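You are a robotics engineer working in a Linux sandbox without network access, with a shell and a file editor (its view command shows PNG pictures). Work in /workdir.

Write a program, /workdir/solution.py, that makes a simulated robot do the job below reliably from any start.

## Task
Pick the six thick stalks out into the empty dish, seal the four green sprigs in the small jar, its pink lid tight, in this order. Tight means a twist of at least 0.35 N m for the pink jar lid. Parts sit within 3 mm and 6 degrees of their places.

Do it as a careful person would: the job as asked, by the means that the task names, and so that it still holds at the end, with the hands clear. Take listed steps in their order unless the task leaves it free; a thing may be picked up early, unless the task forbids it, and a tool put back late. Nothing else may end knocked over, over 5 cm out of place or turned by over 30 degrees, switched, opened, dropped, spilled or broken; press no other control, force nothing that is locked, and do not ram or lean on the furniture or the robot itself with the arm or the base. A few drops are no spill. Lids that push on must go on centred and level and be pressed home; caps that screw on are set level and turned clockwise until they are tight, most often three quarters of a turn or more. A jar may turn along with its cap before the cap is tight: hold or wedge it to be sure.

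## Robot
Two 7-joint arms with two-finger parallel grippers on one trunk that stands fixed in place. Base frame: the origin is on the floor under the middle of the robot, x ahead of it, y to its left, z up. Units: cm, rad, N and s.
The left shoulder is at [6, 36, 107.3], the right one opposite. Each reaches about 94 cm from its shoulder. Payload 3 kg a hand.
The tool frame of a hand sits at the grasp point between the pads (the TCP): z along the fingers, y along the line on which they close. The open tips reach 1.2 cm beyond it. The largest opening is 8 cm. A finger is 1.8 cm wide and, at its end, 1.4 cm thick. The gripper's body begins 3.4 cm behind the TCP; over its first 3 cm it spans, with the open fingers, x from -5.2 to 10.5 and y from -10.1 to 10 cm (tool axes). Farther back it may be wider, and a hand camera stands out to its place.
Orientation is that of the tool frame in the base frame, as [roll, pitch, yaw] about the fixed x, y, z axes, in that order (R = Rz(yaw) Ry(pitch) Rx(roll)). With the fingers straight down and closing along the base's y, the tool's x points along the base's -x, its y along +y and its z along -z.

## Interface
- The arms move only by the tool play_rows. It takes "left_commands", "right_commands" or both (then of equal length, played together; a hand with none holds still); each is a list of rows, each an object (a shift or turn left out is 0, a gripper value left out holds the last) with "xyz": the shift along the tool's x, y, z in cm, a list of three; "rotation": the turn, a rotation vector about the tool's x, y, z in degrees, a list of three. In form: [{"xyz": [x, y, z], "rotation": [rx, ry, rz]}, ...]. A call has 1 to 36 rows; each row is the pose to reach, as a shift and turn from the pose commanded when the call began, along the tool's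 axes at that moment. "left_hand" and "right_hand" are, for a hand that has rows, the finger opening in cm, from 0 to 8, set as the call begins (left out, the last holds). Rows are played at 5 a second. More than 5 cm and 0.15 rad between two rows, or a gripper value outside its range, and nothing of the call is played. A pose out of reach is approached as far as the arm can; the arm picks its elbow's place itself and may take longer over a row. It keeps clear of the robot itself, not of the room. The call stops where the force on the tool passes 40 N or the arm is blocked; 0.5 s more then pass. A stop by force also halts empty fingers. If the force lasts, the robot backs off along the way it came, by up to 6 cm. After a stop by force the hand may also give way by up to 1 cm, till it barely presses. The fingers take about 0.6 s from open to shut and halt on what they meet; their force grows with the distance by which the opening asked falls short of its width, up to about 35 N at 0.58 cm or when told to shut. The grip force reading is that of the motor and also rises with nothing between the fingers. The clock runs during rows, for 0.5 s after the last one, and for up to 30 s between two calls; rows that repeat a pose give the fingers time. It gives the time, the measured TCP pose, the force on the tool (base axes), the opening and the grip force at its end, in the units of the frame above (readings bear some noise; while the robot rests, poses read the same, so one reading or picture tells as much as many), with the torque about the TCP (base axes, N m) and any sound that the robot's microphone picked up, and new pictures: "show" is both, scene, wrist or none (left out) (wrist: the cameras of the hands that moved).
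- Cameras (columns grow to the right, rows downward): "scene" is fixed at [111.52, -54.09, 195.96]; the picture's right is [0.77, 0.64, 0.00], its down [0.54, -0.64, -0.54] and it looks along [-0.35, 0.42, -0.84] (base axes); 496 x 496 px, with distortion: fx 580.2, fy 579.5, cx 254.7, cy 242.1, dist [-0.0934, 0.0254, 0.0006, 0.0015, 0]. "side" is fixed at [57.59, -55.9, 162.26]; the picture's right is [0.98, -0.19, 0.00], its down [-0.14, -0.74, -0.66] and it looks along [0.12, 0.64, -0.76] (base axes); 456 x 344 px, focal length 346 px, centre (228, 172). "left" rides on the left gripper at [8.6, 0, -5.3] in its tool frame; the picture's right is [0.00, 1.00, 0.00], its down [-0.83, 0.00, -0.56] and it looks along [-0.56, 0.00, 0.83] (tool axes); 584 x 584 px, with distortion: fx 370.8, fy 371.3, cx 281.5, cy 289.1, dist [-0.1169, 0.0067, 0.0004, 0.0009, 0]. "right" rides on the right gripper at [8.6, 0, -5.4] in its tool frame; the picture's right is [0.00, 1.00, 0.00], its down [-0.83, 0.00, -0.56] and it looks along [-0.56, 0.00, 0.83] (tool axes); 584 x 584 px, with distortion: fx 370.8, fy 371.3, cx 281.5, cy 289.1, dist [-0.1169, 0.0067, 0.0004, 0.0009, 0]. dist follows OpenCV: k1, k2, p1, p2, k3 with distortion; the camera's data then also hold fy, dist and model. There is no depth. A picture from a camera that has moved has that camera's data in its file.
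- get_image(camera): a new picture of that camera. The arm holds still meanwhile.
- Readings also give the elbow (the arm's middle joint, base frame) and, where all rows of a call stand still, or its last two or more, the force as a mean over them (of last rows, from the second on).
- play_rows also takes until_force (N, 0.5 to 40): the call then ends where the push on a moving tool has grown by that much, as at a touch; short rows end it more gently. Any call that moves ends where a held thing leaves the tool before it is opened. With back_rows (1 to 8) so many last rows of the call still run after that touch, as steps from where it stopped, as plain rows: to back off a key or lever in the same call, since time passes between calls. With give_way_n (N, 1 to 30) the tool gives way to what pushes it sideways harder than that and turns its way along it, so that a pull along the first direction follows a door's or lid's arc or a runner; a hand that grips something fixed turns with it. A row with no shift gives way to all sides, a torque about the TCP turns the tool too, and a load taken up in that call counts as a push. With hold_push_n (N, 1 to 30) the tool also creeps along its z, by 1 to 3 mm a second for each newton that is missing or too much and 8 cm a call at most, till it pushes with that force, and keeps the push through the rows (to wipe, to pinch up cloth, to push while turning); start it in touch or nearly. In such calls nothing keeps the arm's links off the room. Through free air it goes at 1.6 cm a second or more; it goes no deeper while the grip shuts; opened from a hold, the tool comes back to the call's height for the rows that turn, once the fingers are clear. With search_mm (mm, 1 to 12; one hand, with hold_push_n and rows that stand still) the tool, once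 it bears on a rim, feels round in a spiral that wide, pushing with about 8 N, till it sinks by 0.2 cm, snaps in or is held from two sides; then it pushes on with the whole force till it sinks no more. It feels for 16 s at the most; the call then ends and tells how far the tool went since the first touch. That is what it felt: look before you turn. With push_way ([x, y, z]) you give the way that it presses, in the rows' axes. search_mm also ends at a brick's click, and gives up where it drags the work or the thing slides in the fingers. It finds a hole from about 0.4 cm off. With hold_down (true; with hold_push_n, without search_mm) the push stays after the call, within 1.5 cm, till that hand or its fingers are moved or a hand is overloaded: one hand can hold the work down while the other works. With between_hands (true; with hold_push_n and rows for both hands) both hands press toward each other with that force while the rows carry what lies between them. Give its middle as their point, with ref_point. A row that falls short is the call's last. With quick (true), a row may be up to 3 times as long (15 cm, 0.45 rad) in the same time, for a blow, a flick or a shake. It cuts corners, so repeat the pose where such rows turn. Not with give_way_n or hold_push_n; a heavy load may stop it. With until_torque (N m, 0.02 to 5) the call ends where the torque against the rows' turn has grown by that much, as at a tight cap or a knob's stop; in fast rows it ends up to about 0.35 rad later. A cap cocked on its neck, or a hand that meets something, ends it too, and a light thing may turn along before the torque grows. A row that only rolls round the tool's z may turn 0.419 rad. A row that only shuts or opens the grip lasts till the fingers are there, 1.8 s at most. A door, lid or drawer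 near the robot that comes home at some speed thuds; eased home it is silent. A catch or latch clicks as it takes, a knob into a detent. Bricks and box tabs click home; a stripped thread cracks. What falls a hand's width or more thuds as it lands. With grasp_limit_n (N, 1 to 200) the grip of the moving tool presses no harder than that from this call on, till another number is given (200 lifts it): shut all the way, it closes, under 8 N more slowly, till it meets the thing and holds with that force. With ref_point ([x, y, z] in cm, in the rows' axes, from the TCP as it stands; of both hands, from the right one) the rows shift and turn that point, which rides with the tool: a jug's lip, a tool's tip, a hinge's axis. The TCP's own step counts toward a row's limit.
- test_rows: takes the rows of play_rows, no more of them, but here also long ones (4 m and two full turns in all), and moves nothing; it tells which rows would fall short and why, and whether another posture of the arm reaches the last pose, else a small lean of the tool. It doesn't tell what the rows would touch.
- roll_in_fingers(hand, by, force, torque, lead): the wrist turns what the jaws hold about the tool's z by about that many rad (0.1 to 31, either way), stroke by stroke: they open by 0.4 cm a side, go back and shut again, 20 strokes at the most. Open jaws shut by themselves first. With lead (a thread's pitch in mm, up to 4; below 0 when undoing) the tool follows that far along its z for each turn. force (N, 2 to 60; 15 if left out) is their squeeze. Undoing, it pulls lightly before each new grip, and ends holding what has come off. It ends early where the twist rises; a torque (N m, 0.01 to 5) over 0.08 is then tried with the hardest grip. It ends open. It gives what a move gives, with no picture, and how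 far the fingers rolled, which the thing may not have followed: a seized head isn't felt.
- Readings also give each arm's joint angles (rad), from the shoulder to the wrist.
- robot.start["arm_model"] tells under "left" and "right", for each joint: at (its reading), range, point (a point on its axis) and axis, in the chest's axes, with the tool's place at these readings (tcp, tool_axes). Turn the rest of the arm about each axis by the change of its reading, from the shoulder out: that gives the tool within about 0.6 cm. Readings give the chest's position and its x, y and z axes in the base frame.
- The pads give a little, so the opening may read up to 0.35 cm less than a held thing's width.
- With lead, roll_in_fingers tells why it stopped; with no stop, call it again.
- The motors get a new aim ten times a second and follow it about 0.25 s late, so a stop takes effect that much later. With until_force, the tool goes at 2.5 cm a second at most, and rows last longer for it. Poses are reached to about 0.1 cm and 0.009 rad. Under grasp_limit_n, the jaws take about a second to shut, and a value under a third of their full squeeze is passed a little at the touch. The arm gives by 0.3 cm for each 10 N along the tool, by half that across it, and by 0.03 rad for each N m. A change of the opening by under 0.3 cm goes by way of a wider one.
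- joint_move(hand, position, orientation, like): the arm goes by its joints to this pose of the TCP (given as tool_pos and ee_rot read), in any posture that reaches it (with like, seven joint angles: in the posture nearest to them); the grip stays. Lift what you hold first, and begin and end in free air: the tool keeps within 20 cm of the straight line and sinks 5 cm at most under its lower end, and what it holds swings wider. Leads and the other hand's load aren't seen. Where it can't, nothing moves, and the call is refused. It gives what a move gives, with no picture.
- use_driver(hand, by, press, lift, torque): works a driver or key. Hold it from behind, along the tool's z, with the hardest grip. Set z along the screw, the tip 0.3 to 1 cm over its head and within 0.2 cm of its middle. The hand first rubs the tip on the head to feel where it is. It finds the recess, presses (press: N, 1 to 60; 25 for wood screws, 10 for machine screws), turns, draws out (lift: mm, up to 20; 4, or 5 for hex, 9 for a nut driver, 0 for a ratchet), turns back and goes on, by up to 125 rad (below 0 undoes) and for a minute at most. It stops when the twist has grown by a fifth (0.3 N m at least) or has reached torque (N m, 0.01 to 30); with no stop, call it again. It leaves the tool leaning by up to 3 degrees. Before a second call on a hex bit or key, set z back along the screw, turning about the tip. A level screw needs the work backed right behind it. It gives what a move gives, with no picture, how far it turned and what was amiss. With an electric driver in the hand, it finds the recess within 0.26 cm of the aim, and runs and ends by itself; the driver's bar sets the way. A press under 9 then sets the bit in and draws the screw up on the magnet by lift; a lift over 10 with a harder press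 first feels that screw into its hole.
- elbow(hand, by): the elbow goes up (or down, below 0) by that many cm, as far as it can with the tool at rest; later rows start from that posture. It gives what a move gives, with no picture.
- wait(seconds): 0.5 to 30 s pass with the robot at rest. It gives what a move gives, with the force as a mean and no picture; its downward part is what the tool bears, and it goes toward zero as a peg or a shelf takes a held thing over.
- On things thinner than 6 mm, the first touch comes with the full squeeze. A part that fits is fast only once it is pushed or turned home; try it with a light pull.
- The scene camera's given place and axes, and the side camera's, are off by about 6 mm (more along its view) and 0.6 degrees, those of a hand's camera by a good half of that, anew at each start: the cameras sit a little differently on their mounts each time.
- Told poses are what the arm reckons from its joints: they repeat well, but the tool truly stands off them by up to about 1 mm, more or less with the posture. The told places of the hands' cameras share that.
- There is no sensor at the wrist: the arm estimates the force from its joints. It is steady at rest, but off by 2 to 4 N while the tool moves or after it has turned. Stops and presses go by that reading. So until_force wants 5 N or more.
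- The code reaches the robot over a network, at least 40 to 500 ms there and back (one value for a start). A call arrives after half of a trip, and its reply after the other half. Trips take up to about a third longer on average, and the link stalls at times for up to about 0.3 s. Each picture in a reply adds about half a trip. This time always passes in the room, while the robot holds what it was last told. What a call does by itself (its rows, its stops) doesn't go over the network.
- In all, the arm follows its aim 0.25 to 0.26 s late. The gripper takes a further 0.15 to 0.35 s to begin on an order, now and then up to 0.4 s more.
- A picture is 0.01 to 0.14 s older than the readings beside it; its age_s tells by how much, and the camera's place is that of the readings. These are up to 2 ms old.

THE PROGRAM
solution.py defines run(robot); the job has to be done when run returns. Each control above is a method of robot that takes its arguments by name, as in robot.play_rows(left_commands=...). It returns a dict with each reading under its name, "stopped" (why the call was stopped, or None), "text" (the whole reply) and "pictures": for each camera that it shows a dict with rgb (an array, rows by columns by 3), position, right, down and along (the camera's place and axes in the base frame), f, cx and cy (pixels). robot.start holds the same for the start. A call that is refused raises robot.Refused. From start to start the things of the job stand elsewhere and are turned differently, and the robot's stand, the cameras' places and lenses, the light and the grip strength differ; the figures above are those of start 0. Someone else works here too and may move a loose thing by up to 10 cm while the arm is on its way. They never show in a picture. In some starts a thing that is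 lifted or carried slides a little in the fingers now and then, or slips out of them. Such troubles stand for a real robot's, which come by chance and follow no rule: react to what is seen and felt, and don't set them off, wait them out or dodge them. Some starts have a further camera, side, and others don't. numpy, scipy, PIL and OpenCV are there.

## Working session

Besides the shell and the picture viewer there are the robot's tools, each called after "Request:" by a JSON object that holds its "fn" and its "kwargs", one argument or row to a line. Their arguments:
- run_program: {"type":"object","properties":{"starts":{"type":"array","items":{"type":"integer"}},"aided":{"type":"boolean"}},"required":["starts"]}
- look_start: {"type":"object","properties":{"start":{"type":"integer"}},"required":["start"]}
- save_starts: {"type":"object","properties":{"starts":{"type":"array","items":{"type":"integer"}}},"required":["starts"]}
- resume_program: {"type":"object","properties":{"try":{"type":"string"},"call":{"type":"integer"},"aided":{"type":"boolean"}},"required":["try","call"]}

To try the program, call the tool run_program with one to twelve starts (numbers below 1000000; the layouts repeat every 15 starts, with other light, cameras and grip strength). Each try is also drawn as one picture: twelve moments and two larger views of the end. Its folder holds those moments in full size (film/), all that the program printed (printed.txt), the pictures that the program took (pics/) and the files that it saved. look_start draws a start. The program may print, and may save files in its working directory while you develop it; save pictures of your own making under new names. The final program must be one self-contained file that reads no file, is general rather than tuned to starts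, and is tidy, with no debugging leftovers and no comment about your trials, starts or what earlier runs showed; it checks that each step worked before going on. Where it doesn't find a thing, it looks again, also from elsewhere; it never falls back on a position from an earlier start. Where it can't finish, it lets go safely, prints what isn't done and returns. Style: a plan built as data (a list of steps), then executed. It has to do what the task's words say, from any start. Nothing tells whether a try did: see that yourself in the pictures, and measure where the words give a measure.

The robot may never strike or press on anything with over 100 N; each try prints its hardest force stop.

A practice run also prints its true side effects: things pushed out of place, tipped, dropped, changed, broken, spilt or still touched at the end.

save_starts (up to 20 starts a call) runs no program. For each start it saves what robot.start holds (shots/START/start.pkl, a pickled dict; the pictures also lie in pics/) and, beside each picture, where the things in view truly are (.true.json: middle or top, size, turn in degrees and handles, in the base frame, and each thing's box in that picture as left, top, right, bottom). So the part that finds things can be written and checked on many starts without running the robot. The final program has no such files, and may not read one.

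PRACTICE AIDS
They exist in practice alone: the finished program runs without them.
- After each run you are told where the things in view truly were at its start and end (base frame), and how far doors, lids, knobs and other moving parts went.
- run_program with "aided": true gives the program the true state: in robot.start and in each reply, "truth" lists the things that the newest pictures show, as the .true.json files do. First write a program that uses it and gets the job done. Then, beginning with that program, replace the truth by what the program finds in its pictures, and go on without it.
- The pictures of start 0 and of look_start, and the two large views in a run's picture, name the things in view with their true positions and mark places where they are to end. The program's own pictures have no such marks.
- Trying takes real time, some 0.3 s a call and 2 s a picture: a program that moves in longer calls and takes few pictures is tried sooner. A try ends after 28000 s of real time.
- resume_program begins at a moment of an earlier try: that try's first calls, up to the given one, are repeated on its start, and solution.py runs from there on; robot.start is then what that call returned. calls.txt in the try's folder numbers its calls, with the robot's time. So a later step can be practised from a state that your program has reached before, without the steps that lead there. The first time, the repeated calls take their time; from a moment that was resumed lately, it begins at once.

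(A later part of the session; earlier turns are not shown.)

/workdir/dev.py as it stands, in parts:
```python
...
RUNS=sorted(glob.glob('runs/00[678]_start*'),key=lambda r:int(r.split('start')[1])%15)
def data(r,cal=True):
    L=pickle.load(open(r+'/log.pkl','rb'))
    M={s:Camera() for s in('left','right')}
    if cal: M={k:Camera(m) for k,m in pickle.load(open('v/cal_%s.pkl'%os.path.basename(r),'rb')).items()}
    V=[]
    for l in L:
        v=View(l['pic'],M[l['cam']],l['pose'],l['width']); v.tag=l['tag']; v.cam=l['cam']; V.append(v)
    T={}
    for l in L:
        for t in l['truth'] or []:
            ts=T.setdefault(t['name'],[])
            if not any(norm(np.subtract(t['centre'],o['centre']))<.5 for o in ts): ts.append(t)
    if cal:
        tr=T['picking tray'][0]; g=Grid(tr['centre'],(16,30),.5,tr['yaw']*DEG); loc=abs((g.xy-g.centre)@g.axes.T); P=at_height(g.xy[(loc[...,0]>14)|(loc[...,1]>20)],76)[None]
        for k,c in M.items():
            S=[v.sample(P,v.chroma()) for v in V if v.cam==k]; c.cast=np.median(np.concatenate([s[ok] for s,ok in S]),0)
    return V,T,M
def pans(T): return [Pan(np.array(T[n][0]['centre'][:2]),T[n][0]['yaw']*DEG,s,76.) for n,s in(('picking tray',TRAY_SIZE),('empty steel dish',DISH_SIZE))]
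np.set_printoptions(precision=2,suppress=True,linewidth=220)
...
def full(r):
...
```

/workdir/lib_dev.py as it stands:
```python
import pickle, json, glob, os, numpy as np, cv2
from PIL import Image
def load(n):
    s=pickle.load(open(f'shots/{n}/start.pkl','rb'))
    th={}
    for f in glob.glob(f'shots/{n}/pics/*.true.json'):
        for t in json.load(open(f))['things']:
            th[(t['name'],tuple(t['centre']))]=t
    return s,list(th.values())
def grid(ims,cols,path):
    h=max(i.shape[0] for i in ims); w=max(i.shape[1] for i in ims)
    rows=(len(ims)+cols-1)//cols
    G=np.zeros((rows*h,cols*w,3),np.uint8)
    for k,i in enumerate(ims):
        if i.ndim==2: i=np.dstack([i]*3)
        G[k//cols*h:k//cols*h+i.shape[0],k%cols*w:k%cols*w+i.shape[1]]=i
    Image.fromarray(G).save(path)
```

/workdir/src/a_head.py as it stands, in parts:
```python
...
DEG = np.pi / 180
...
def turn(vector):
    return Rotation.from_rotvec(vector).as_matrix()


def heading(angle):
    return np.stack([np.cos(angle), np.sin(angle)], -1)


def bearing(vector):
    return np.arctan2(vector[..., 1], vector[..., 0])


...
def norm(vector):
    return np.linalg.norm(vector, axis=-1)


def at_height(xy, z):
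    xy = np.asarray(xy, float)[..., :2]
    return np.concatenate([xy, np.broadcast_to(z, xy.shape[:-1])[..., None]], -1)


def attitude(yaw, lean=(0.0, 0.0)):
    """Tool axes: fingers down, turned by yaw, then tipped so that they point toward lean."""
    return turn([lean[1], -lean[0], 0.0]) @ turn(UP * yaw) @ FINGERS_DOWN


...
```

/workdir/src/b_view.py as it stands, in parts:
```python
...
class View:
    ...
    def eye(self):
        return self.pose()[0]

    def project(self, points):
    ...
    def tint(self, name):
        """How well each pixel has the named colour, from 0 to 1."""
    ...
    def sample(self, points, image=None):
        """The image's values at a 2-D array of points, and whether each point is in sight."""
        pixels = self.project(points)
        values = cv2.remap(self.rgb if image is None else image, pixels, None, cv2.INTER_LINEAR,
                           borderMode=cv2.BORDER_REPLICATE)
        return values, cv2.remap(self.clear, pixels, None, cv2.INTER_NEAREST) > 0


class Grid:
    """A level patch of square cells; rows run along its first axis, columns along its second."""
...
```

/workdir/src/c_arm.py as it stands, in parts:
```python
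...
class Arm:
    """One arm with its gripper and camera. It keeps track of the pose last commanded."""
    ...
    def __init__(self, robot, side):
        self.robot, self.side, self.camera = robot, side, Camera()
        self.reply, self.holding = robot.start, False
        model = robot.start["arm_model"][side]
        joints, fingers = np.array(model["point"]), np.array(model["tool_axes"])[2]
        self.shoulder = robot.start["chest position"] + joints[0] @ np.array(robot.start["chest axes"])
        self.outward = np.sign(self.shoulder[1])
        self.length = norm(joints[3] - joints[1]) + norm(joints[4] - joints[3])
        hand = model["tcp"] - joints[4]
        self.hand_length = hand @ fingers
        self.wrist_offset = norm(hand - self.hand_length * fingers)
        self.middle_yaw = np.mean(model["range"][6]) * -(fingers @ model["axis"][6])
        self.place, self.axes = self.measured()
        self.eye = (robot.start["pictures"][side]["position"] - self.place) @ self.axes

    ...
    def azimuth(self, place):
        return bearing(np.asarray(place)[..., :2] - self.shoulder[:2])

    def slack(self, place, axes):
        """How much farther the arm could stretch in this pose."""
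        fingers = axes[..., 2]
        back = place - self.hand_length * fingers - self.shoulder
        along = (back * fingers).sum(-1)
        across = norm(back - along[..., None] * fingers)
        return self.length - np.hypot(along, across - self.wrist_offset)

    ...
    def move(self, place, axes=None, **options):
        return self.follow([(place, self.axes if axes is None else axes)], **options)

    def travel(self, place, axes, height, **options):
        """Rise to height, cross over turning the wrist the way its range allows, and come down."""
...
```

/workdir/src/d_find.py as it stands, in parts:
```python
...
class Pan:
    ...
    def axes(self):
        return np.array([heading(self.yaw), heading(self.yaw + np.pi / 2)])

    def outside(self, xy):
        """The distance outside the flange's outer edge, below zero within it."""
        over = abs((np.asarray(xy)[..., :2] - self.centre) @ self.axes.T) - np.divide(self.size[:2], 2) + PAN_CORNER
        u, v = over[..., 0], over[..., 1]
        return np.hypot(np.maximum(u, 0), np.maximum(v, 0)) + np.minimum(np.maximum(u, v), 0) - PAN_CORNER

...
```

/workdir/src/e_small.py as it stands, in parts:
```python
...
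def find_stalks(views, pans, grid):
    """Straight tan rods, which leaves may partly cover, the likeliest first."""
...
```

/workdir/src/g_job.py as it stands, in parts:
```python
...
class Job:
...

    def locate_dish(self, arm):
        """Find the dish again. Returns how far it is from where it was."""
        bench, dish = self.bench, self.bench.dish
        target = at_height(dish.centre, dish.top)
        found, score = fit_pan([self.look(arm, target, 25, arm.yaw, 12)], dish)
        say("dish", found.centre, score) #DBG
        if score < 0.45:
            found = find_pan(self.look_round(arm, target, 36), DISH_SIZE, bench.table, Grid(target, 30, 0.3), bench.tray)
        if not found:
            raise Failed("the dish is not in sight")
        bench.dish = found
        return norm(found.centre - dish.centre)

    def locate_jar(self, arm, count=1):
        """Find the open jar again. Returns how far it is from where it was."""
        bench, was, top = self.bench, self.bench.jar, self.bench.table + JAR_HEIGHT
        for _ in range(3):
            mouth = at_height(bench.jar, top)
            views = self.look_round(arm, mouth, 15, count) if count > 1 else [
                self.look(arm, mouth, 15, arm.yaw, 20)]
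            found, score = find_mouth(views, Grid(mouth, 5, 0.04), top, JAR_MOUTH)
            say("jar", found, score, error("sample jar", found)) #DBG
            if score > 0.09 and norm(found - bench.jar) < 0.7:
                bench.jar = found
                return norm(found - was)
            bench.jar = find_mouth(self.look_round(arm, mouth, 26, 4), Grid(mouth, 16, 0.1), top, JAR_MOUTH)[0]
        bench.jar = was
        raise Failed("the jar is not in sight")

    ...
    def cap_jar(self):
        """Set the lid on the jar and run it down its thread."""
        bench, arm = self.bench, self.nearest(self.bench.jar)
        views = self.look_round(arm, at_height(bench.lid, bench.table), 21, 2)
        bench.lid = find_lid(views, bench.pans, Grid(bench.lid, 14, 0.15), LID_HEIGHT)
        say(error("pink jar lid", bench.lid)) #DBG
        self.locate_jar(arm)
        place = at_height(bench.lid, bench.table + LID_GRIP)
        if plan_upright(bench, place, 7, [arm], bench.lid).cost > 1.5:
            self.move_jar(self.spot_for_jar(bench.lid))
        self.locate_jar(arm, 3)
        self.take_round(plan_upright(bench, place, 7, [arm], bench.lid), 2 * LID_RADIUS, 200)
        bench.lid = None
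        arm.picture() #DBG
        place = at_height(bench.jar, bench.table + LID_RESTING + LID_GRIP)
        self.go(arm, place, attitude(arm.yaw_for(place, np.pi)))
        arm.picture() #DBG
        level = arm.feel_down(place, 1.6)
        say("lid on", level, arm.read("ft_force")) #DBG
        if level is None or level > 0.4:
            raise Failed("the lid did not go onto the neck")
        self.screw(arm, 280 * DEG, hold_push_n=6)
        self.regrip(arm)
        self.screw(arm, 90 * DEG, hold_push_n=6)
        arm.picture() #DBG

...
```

```bash
cd /workdir; cat > t8.py <<'E'
from dev import *
ims=[]
for s in range(15):
    S=pickle.load(open(f'shots/{s}/start.pkl','rb'))
    im=cv2.resize(np.ascontiguousarray(S['pictures']['scene']['rgb']),(380,380)); cv2.putText(im,str(s),(3,20),0,.7,(0,255,255),2); ims.append(im)
grid(ims,5,'v/a.png')
for r in RUNS:
    L=pickle.load(open(r+'/log.pkl','rb')); T={}
    for l in L:
        for t in l['truth'] or []: T[t['name']]=t
    print(int(r.split('start')[1])%15,*[(n[:9],np.round(T[n]['centre'][:2]).tolist(),round(T[n]['yaw'])) for n in ('picking tray','empty steel dish','sample jar','pink jar lid')])
E
python t8.py
```

```text
0 ('picking t', [72.0, 6.0], 0) ('empty ste', [75.0, -23.0], -89) ('sample ja', [79.0, 34.0], 0) ('pink jar ', [65.0, 30.0], -74)
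1 ('picking t', [68.0, 6.0], 0) ('empty ste', [67.0, -24.0], -104) ('sample ja', [73.0, 33.0], 94) ('pink jar ', [64.0, 31.0], -92)
2 ('picking t', [52.0, 46.0], 45) ('empty ste', [72.0, 22.0], -42) ('sample ja', [40.0, 64.0], -50) ('pink jar ', [31.0, 57.0], -50)
3 ('picking t', [68.0, 11.0], 0) ('empty ste', [62.0, -18.0], 2) ('sample ja', [76.0, 37.0], -4) ('pink jar ', [63.0, 35.0], -89)
4 ('picking t', [68.0, 6.0], 0) ('empty ste', [69.0, -22.0], -101) ('sample ja', [73.0, 30.0], -77) ('pink jar ', [65.0, 28.0], -77)
5 ('picking t', [68.0, 6.0], 0) ('empty ste', [69.0, -22.0], 97) ('sample ja', [82.0, 38.0], -6) ('pink jar ', [64.0, 34.0], -97)
6 ('picking t', [68.0, 6.0], 0) ('empty ste', [70.0, -22.0], -79) ('sample ja', [75.0, 41.0], 95) ('pink jar ', [63.0, 31.0], -87)
7 ('picking t', [68.0, 6.0], 0) ('empty ste', [69.0, -27.0], -91) ('sample ja', [75.0, 30.0], 154) ('pink jar ', [66.0, 28.0], -83)
8 ('picking t', [67.0, 6.0], 1) ('empty ste', [65.0, -24.0], -90) ('sample ja', [63.0, 44.0], -142) ('pink jar ', [65.0, 35.0], -78)
9 ('picking t', [68.0, 6.0], 0) ('empty ste', [70.0, -24.0], -89) ('sample ja', [66.0, 29.0], 1) ('pink jar ', [58.0, 35.0], -109)
10 ('picking t', [72.0, 16.0], 0) ('empty ste', [74.0, -15.0], -114) ('sample ja', [75.0, 47.0], 70) ('pink jar ', [68.0, 40.0], -71)
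11 ('picking t', [68.0, 6.0], 0) ('empty ste', [67.0, -27.0], 85) ('sample ja', [77.0, 30.0], 103) ('pink jar ', [62.0, 33.0], -97)
12 ('picking t', [68.0, 6.0], 0) ('empty ste', [70.0, -24.0], 117) ('sample ja', [72.0, 36.0], 33) ('pink jar ', [61.0, 31.0], -114)
13 ('picking t', [68.0, 6.0], 0) ('empty ste', [69.0, -22.0], -88) ('sample ja', [76.0, 43.0], -87) ('pink jar ', [68.0, 31.0], -63)
14 ('picking t', [68.0, 6.0], 0) ('empty ste', [66.0, -22.0], -91) ('sample ja', [73.0, 30.0], -90) ('pink jar ', [62.0, 30.0], -90)
```

View /workdir/v/a.png

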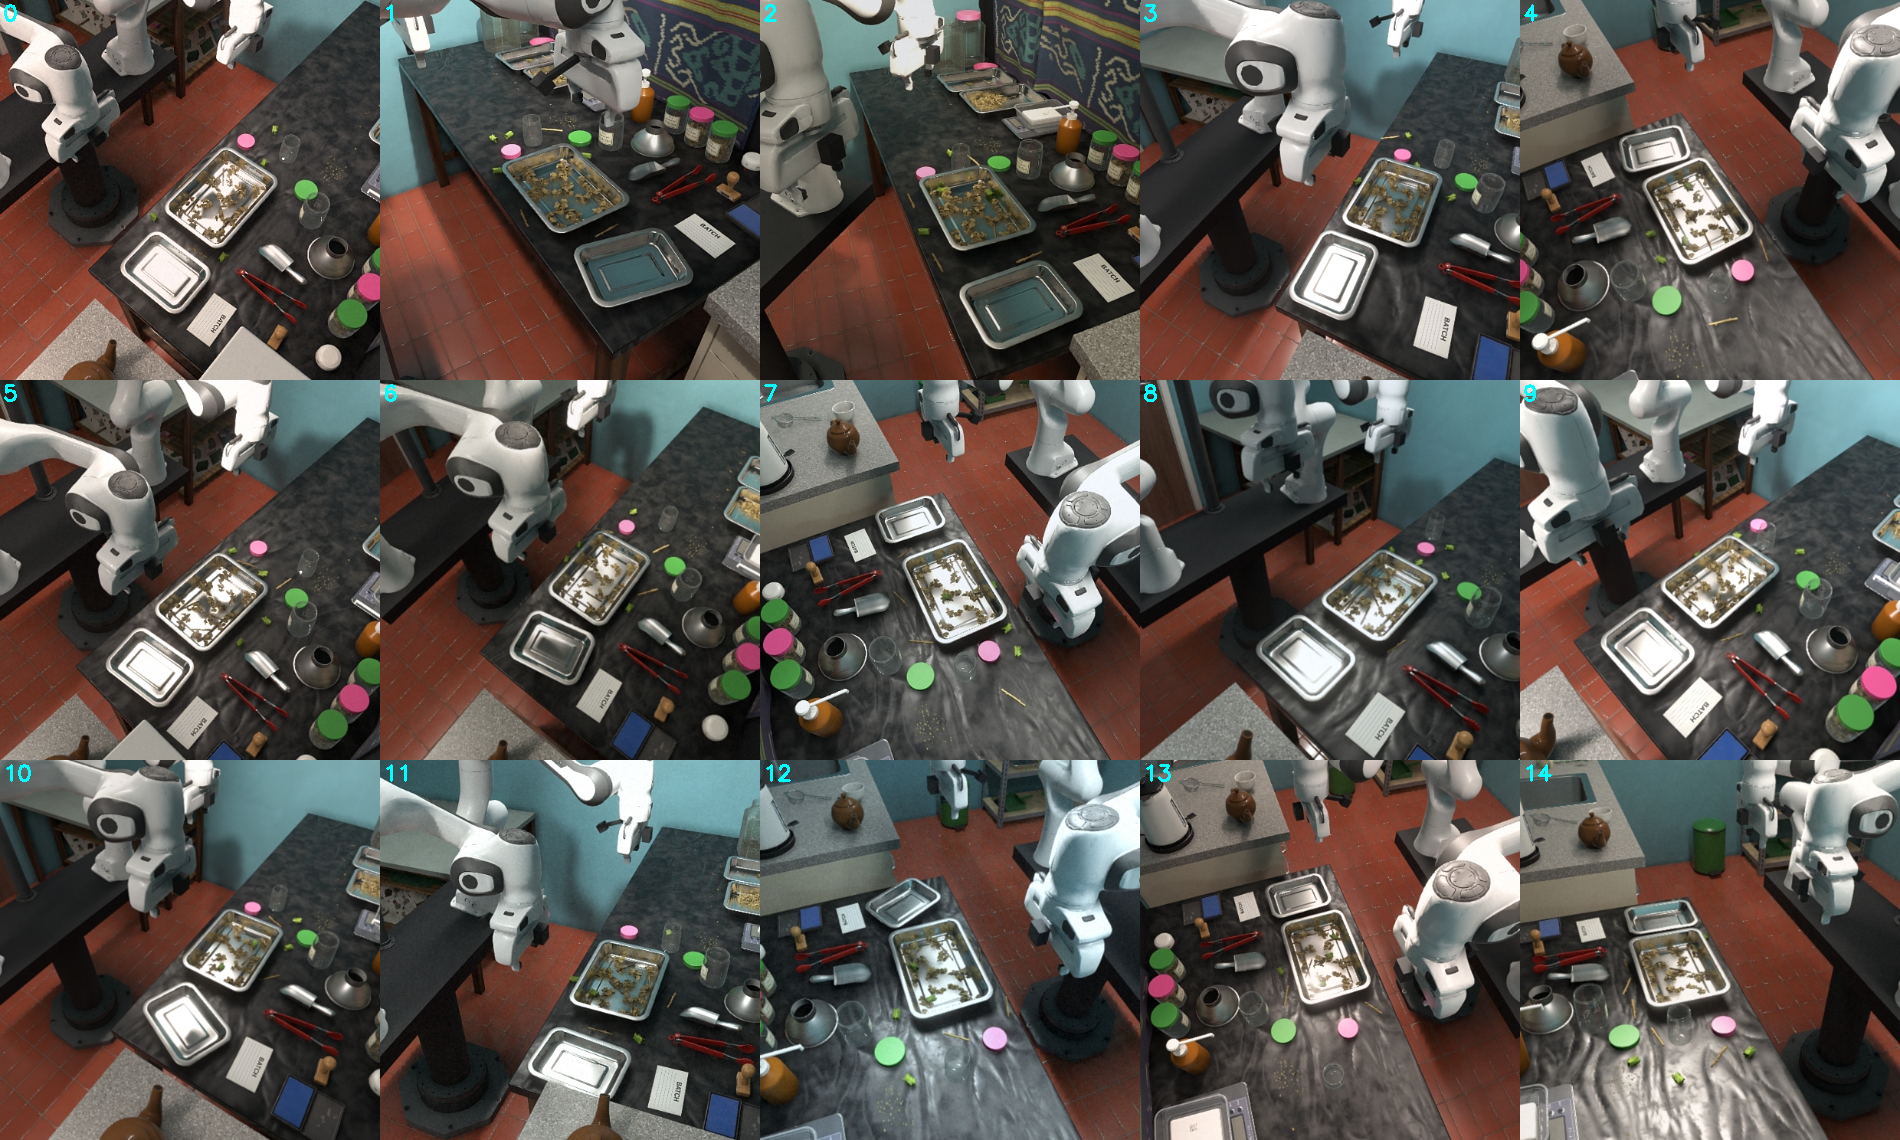

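```bash
cd /workdir; cat > ik.py <<'E'
from dev import *
S0=pickle.load(open('shots/0/start.pkl','rb'))
class Sim:
    def __init__(s,side):
        m=S0['arm_model'][side]; s.q0=np.array(m['at']); s.q=s.q0.copy(); s.P=np.array(m['point'])+[0,0,107.31]; s.A=np.array(m['axis']); s.A/=norm(s.A)[:,None]; s.R=np.array(m['range']); s.tcp=np.array(m['tcp'])+[0,0,107.31]; s.T=np.array(m['tool_axes']).T
    def fk(s,q):
        R=np.eye(3); t=np.zeros(3); ps=[]; ax=[]
        for i in range(7):
            p=R@s.P[i]+t; a=R@s.A[i]; ps.append(p); ax.append(a); Q=turn(a*(q[i]-s.q0[i])); R=Q@R; t=Q@(t-p)+p
        x=R@s.tcp+t; s.pts=ps
        return x,R@s.T,np.array([np.r_[np.cross(a,x-p)/100,a] for a,p in zip(ax,ps)]).T
    def to(s,place,axes):
        for _ in range(12):
            x,R,J=s.fk(s.q); e=np.r_[(place-x)/100,Rotation.from_matrix(axes@R.T).as_rotvec()]
            if norm(e)<1e-4: break
            s.q=np.clip(s.q+J.T@np.linalg.solve(J@J.T+1e-4*np.eye(6),e),*s.R.T)
        return norm(e)
class Robot:
    class Refused(Exception): pass
    def __init__(s): s.start=S0; s.sim={k:Sim(k) for k in('left','right')}; s.hist=[]
    def play_rows(s,**k):
        r=dict(S0,stopped=None,text='')
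        for side,sim in s.sim.items():
            x,R,_=sim.fk(sim.q)
            for row in k.get(side+'_commands',[]):
                e=sim.to(x+R@row['xyz'],R@turn(np.array(row['rotation'])*DEG)); s.hist.append((side,sim.q.copy(),e))
            x,R,_=sim.fk(sim.q); r[side+'_tool_pos']=x; r[side+'_ee_rot']=Rotation.from_matrix(R).as_euler('xyz'); r[side+'_joint angles']=sim.q.copy()
        return r
import dev; dev.note_reply=lambda a:0
if __name__=='__main__':
    for meet in [(60,30),(60,25),(62,15),(65,5),(60,0),(50,33),(70,15)]:
      for off in (35,50,65):
        r=Robot(); h=Arm(r,'right'); az=-26*DEG; p=at_height(h.shoulder[:2]+60*heading(az),116); h.travel(p,attitude(az),110)
        m=at_height(meet,95); way=heading(h.azimuth(m)+off*DEG); sw=attitude(bearing(way),way*np.pi/2); w=m-at_height(10*way,0)
        try:
            h.travel(w-at_height(14*way,-4),attitude(bearing(way)),100); r.hist=[]; h.move(w,sw); h.move(m,sw); ok=''
        except Failed as e: ok=e
        Q=np.array([x[1] for x in r.hist]); R=r.sim['right'].R
        print(meet,off,'slack %.1f'%h.slack(m,sw),Q[-1],'margin',np.minimum(Q-R[:,0],R[:,1]-Q).min(0),'j6min %.2f'%Q[:,5].min(),ok)
E
python ik.py
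```

```text
(60, 30) 35 slack 7.5 [ 0.05  1.63  1.49  1.34  0.68  0.14 -2.3 ] margin [2.47 0.08 1.36 1.16 2.07 0.62 1.27] j6min 0.04 
(60, 30) 50 slack 4.9 [ 0.14  1.41  1.15  1.17  0.81  0.62 -2.14] margin [2.49 0.32 1.7  1.06 2.03 1.17 1.44] j6min 0.60 
(60, 30) 65 slack 0.8 [ 0.32  1.49  1.02  0.74  0.65  1.08 -1.91] margin [2.44 0.24 1.85 0.63 2.21 1.65 1.69] j6min 1.07 
(60, 25) 35 slack 11.3 [-0.04  1.33  1.23  1.46  1.45  0.33 -2.75] margin [2.5  0.4  1.59 1.03 1.37 0.8  0.82] j6min 0.22 
(60, 25) 50 slack 8.6 [ 0.01  1.26  1.06  1.38  1.07  0.63 -2.31] margin [2.54 0.47 1.8  1.28 1.78 1.2  1.29] j6min 0.63 
(60, 25) 65 slack 4.5 [ 0.11  1.32  0.97  1.14  0.8   0.98 -2.06] margin [2.54 0.4  1.89 1.03 2.06 1.55 1.57] j6min 0.98 
(62, 15) 35 slack 16.9 [ 0.08  0.79  0.62  1.74  2.03  0.82 -2.79] margin [2.57 0.94 2.24 0.85 0.83 1.05 0.85] j6min 0.47 
(62, 15) 50 slack 14.2 [-0.07  0.95  0.79  1.64  1.51  0.84 -2.53] margin [2.6  0.78 2.07 1.09 1.35 1.29 1.11] j6min 0.71 
(62, 15) 65 slack 9.9 [-0.09  1.1   0.85  1.47  1.08  1.   -2.26] margin [2.61 0.63 2.01 1.36 1.79 1.55 1.39] j6min 0.98 
(65, 5) 35 slack 20.7 [ 0.13  0.61  0.35  1.92  2.17  1.02 -2.76] margin [2.63 1.11 2.52 0.73 0.69 1.09 0.88] j6min 0.51 
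(65, 5) 50 slack 17.9 [-0.09  0.75  0.56  1.8   1.72  1.03 -2.59] margin [2.62 0.98 2.3  0.96 1.15 1.32 1.05] j6min 0.74 
(65, 5) 65 slack 13.7 [-0.2   0.92  0.7   1.64  1.28  1.1  -2.38] margin [2.52 0.81 2.16 1.27 1.59 1.53 1.27] j6min 0.96 
(60, 0) 35 slack 27.5 [ 0.41  0.44 -0.02  2.19  2.27  1.23 -2.75] margin [2.45 1.29 2.74 0.52 0.59 1.1  0.88] j6min 0.52 
(60, 0) 50 slack 24.6 [ 0.09  0.53  0.25  2.06  1.87  1.25 -2.65] margin [2.69 1.2  2.61 0.75 0.99 1.32 0.99] j6min 0.74 
(60, 0) 65 slack 20.2 [-0.13  0.67  0.47  1.9   1.48  1.28 -2.52] margin [2.61 1.06 2.39 1.01 1.38 1.48 1.13] j6min 0.90 
(50, 33) 35 slack 10.9 [ 0.06  1.58  1.47  1.49  1.    0.12 -2.57] margin [2.41 0.14 1.38 1.04 1.8  0.63 1.01] j6min 0.06 
(50, 33) 50 slack 8.3 [ 0.14  1.34  1.15  1.38  0.93  0.58 -2.26] margin [2.43 0.39 1.71 1.27 1.92 1.15 1.35] j6min 0.58 
(50, 33) 65 slack 4.1 [ 0.26  1.37  1.03  1.11  0.72  0.96 -2.03] margin [2.41 0.36 1.83 1.01 2.14 1.54 1.6 ] j6min 0.96 
(70, 15) 35 slack 10.9 [-0.14  1.19  1.05  1.44  1.62  0.46 -2.74] margin [2.43 0.54 1.76 1.05 1.21 0.9  0.83] j6min 0.32 
(70, 15) 50 slack 8.3 [-0.11  1.21  0.98  1.36  1.17  0.68 -2.33] margin [2.51 0.52 1.88 1.25 1.69 1.24 1.27] j6min 0.66 
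(70, 15) 65 slack 4.1 [-0.03  1.31  0.92  1.1   0.86  1.01 -2.07] margin [2.66 0.42 1.95 1.   2.   1.59 1.56] j6min 1.01 src/c_arm.py:108: UserWarning: Gimbal lock detected. Setting third angle to zero since it is not possible to uniquely determine all angles.
  return self.follow([(place, self.axes if axes is None else axes)], **options)
```

```bash
cd /workdir; cat > t8.py <<'E'
from dev import *
ims=[]
for s in (51,45,53):
    L=full('016_start%d'%s); idx=[i for i in L['idx']('cap_jar') if L['pics'][i]['tags'][0]=='cap_jar']
    for i in idx[:2]:
        v=L['view'](i); ims.append(v.rgb); print(s,v.l['clock'],v.tool_pose[0],v.opening,[(t['name'],t['centre'],{k:x for k,x in t.items() if k not in('name','centre','box','size','boxes')}) for t in v.l['truth'] if t['name'] in('pink jar lid',)])
    if s==51:
        for q in L['q'][-8:]: print(int(q[0]),q[1][0],q[2],q[5],q[6],q[7],q[8])
grid([cv2.resize(i,(480,480)) for i in ims[0::2]+ims[1::2]],3,'v/a.png')
E
python t8.py; grep -h "lid on" runs/016_start*/log.txt; grep -h screwed runs/016_start*/log.txt
```

```text
51 906.6 [63.1  30.87 77.67] 5.87 [('pink jar lid', [63.0, 31.0, 76.8], {'yaw': -87.0, 'tilt': 0, 'foot_top_z': [76.0, 77.6]})]
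51 913.0 [74.78 40.97 90.19] 5.87 [('pink jar lid', [74.8, 41.0, 89.3], {'yaw': 62.0, 'tilt': 0, 'foot_top_z': [88.5, 90.1]})]
897 l [63.06 30.89 90.18] [-0.9, 0.1, -3.7] 6.99 travel go
904 l [63.06 30.89 77.63] [-1.1, 0.9, 2.9] 6.99 move lower
906 l [63.06 30.89 77.63] [-1.0, 0.5, 3.2] 5.87 grip take_round
913 l [74.78 40.85 90.18] [-8.3, 1.0, -4.8] 5.87 travel go
915 l [74.78 40.85 87.15] [-0.1, 0.5, -0.2] 5.87 move lower
918 l [74.78 40.85 86.43] [0.9, 0.5, 0.0] 5.87 move feel_down
920 l [74.78 40.85 86.43] [1.1, 0.6, 1.3] 6.66 release let_go
921 l [74.78 40.85 90.18] [-1.3, -0.5, -0.4] 6.66 move let_go
45 1231.6 [64.58 29.48 77.4 ] 5.85 [('pink jar lid', [64.7, 29.5, 76.8], {'yaw': -74.0, 'tilt': 0, 'foot_top_z': [76.0, 77.6]})]
45 1237.9 [78.82 33.72 89.88] 5.85 [('pink jar lid', [78.8, 33.7, 89.3], {'yaw': 63.0, 'tilt': 0, 'foot_top_z': [88.5, 90.1]})]
53 719.2 [65.32 34.65 77.45] 5.89 [('pink jar lid', [65.2, 34.7, 76.8], {'yaw': -78.0, 'tilt': 0, 'foot_top_z': [76.0, 77.6]})]
53 724.7 [62.81 44.1  89.87] 5.89 [('pink jar lid', [62.8, 44.0, 89.2], {'yaw': 63.0, 'tilt': 1, 'foot_top_z': [88.4, 90.1]})]
1246 lid on -0.06 [1.2, 0.9, -0.1]
1056 lid on -0.02 [0.6, -1.2, -0.5]
Stopped: the arm fell short. Not done: find the tray; find the things on the bench; pick the six stalks into the dish; put the four sprigs into the jar; screw the lid onto the jar; tighten the lid; take the hands away.
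 955 lid on -0.06 [-2.6, -0.5, -0.7]
 886 lid on -0.08 [-0.1, -1.2, -0.1]
 918 lid on 0.88 [0.9, 0.5, 0.0]
Stopped: the lid did not go onto the neck. Not done: screw the lid onto the jar; tighten the lid; take the hands away.
Stopped: only 5 of the 6 stalks are in the dish. Not done: pick the six stalks into the dish; put the four sprigs into the jar; screw the lid onto the jar; tighten the lid; take the hands away.
 732 lid on -0.06 [-0.6, 0.4, 0.7]
Stopped: only 5 of the 6 stalks are in the dish. Not done: pick the six stalks into the dish; put the four sprigs into the jar; screw the lid onto the jar; tighten the lid; take the hands away.
 820 lid on -0.04 [0.1, 1.2, -0.4]
 781 lid on -0.09 [0.8, 0.2, 0.2]
Stopped: it found no way there; nothing moved. Not done: put the four sprigs into the jar; screw the lid onto the jar; tighten the lid; take the hands away.
1254 screwed [78.82 33.56 85.13] [-6.2, 5.6, 5.2] [-0.16, -0.3, 0.35] 5.85
1271 screwed [78.89 33.55 84.8 ] [-3.3, 0.0, 7.1] [-0.22, -0.16, 0.08] 5.88
1064 screwed [78.69 39.76 85.14] [0.1, 0.4, 5.5] [-0.67, 0.16, 0.39] 5.88
1080 screwed [78.73 39.84 84.72] [0.6, -0.7, 7.6] [-0.24, 0.1, 0.22] 5.85
 963 screwed [76.32 37.33 85.32] [-3.4, -7.8, 5.1] [0.47, -0.51, 0.18] 5.87
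 981 screwed [76.46 37.24 85.28] [-1.8, -3.5, 6.9] [-0.05, -0.56, -0.05] 5.83
 893 screwed [65.96 46.82 84.98] [-1.1, -4.7, 6.4] [0.32, 0.28, 0.07] 5.88
 910 screwed [66.03 46.87 84.55] [-0.9, -1.3, 6.3] [0.45, 0.19, 0.09] 5.85
 739 screwed [62.75 44.19 85.31] [14.9, 3.3, 5.7] [-0.16, 2.03, 0.48] 5.89
 756 screwed [62.87 44.24 85.18] [5.5, -0.1, 6.3] [-0.16, 0.88, 0.09] 5.87
 827 screwed [77.26 30.05 85.04] [-1.5, -6.4, 4.6] [1.08, -0.21, 0.37] 5.88
 844 screwed [77.32 29.98 84.9 ] [1.6, -3.5, 5.1] [0.37, 0.13, 0.13] 5.84
 789 screwed [72.37 35.74 85.  ] [5.3, -6.2, 5.4] [0.11, 0.05, -0.01] 5.87
 806 screwed [72.44 35.73 84.86] [-2.3, -0.5, 3.3] [0.26, -0.23, 0.15] 5.88
```

View /workdir/v/a.png

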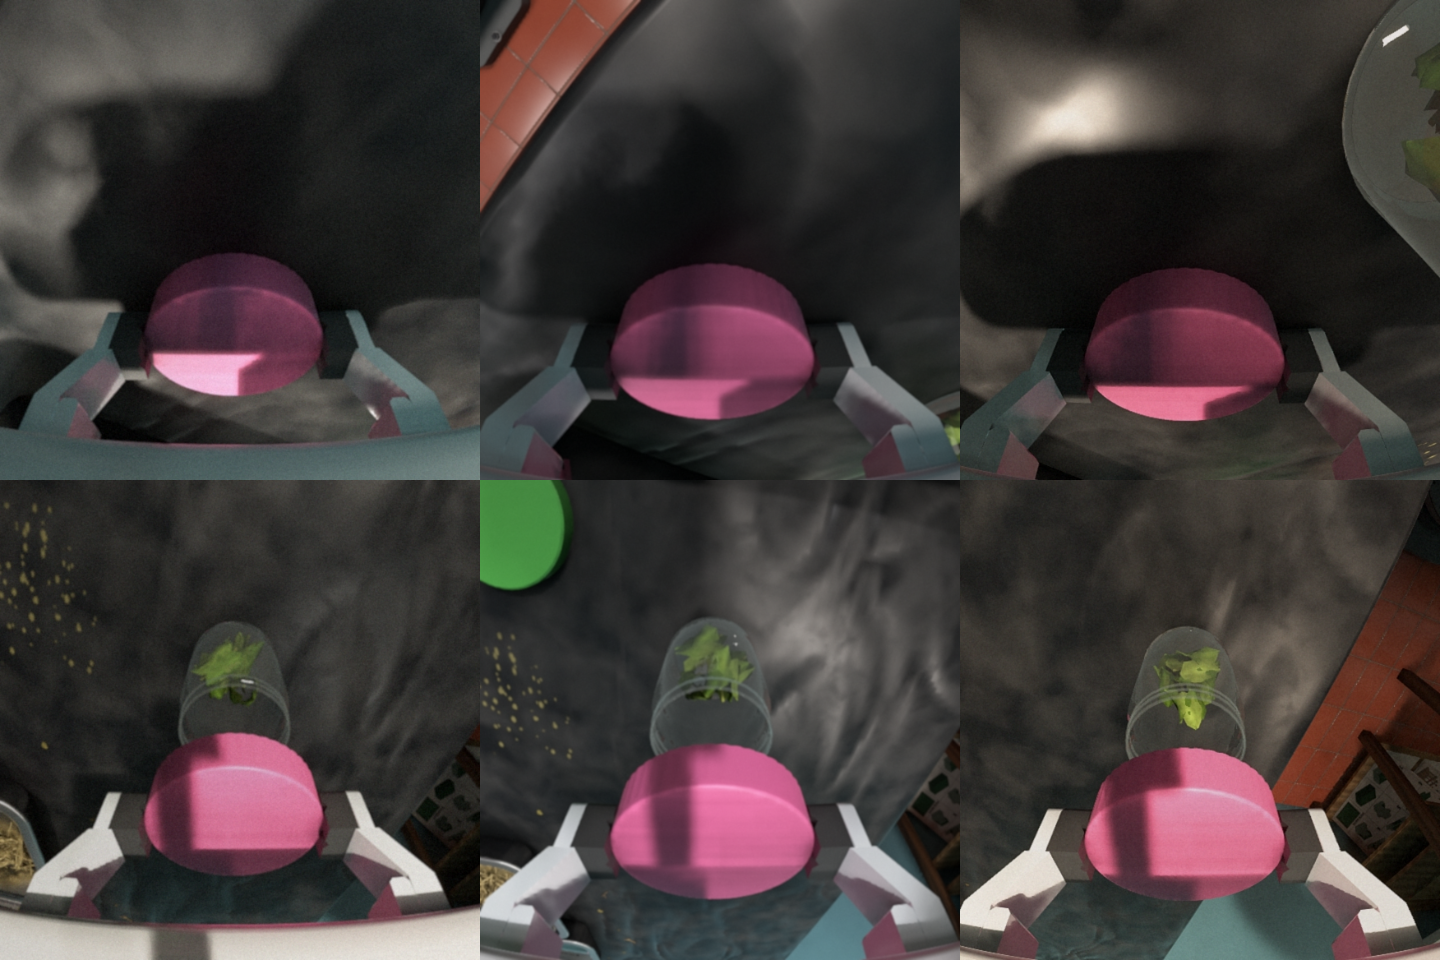

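```bash
cd /workdir
cat > t8.py <<'E'
from dev import *
ims=[];d=[]
for s in (45,46,48,49,51,52,53,55,56,57,59):
    L=full('016_start%d'%s); idx=[i for i in L['idx']('pick') if L['pics'][i]['tags'][0]=='pick' and (L['pics'][i]['width']<.8 or 6<L['pics'][i]['width']<7.5)]
    for i in idx:
        v=L['view'](i)
        if v.pans[0].outside(v.tool_pose[0])<0: im=cv2.resize(v.rgb[150:510,110:470],(200,200)); cv2.putText(im,str(s),(3,14),0,.5,(0,255,255)); ims.append(im)
    v=L['view'](L['idx']('locate_dish')[-1]); p=v.pans[1]; g=Grid(p.centre,12,.12,p.yaw); d.append(cv2.resize(v.sample(at_height(g.xy,76.5))[0],(200,200)))
    out=[]
    for i in L['idx']('locate_dish')[1::2]:
        v=L['view'](i); p=v.pans[1]; f=[x for x in find_stalks([v],v.pans,Grid(p.centre,(8,11),.08,p.yaw)) if p.outside(x.centre)<-2]; out.append(' '.join('%d'%(x.score*10) for x in f))
    print(s,' | '.join(out))
print(len(ims)); grid(ims+d,8,'v/a.png')
E
python t8.py
```

```text
45 9 | 9 9 | 9 9 8 | 9 9 9 9 | 9 9 9 9 8 1 | 9 9 9 8 7 6 5 2 2 1
46 9 | 9 8 | 9 9 8 | 9 8 8 8 | 9 9 9 8 8 | 9 9 9 9 8 8
48 9 | 9 9 | 9 9 9 | 9 9 9 9 | 9 9 9 9 7 | 9 9 9 9 8 7
49 9 | 9 8 1 | 9 9 8 | 9 9 8 2 1 | 9 9 8 8 5 1 0 0 | 9 8 8 7 6 2 0
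51 9 | 9 9 3 | 9 9 6 3 | 9 9 8 8 | 9 9 9 8 8 | 9 9 9 9 8 8
52 9 | 9 9 | 9 9 8 | 9 9 8 8 | 9 9 8 7 6
53 9 | 9 9 | 9 9 8 | 9 9 9 9 | 9 9 9 9 9 | 9 9 9 9 9 8 2
55 8 | 9 8 | 9 8 8 | 9 9 8 8 | 9 9 8 8 8
56 9 | 9 8 | 9 9 9 | 9 9 9 8 | 9 9 9 9 9 | 9 9 9 9 9 9 1
57 9 | 9 8 | 9 9 9 | 9 9 8 8 | 9 9 9 9 9 | 9 9 9 9 9 8
59 9 | 9 9 | 9 9 9 | 9 9 9 7 | 9 9 9 9 8 | 9 9 9 9 9 8
33
```

View /workdir/v/a.png

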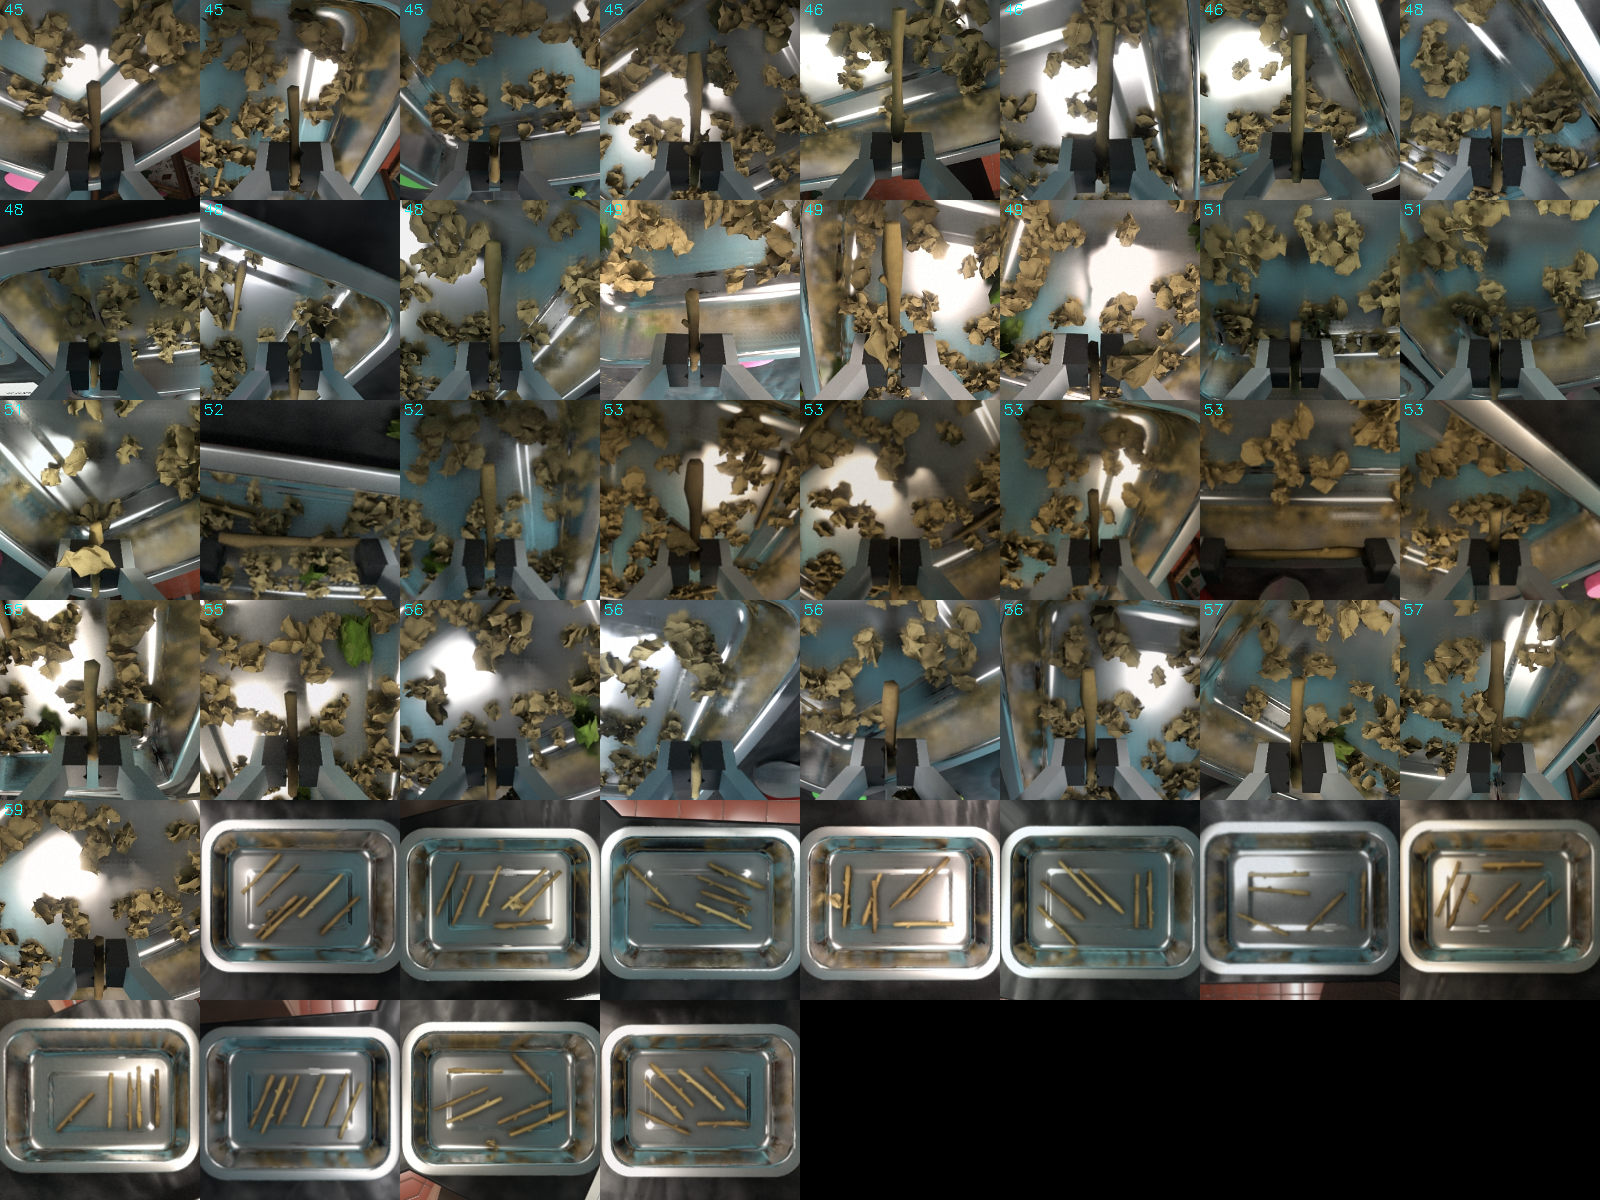

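```bash
cd /workdir; cat > t8.py <<'E'
from dev import *
ims=[]
for s in (46,48,49,51,53,57):
    L=full('016_start%d'%s); idx=[i for i in L['idx']('pick') if L['pics'][i]['tags'][0]=='pick' and (L['pics'][i]['width']<.8)]
    for i in idx:
        v=L['view'](i)
        if v.pans[0].outside(v.tool_pose[0])<0 and 'locate_dish' in L['pics'][i+1]['tags']:
            w=L['view'](i+1); u=L['view'](i+2); p=u.pans[1]; g=Grid(p.centre,9,.09,p.yaw)
            a=[(x.sample(at_height(g.xy,76.5),x.tint('tan'))[0]*(p.outside(g.xy)<-2.8)).sum()*.0081 for x in (w,u)]
            c=np.int32(w.project(w.tool_pose[0]))
            im=np.hstack([cv2.resize(np.uint8(255*(x.rgb[c[1]-100:c[1]+60,c[0]-80:c[0]+80]/255.)**.7),(200,200)) for x in (v,w)]+[u.sample(at_height(g.xy,76.5))[0][:200,:200]]).copy(); cv2.putText(im,'%d w%.2f %.1f'%(s,v.opening,a[1]-a[0]),(3,14),0,.5,(0,255,255)); ims.append(im)
grid(ims,3,'v/a.png')
E
python t8.py
```

```text
(no output)
```

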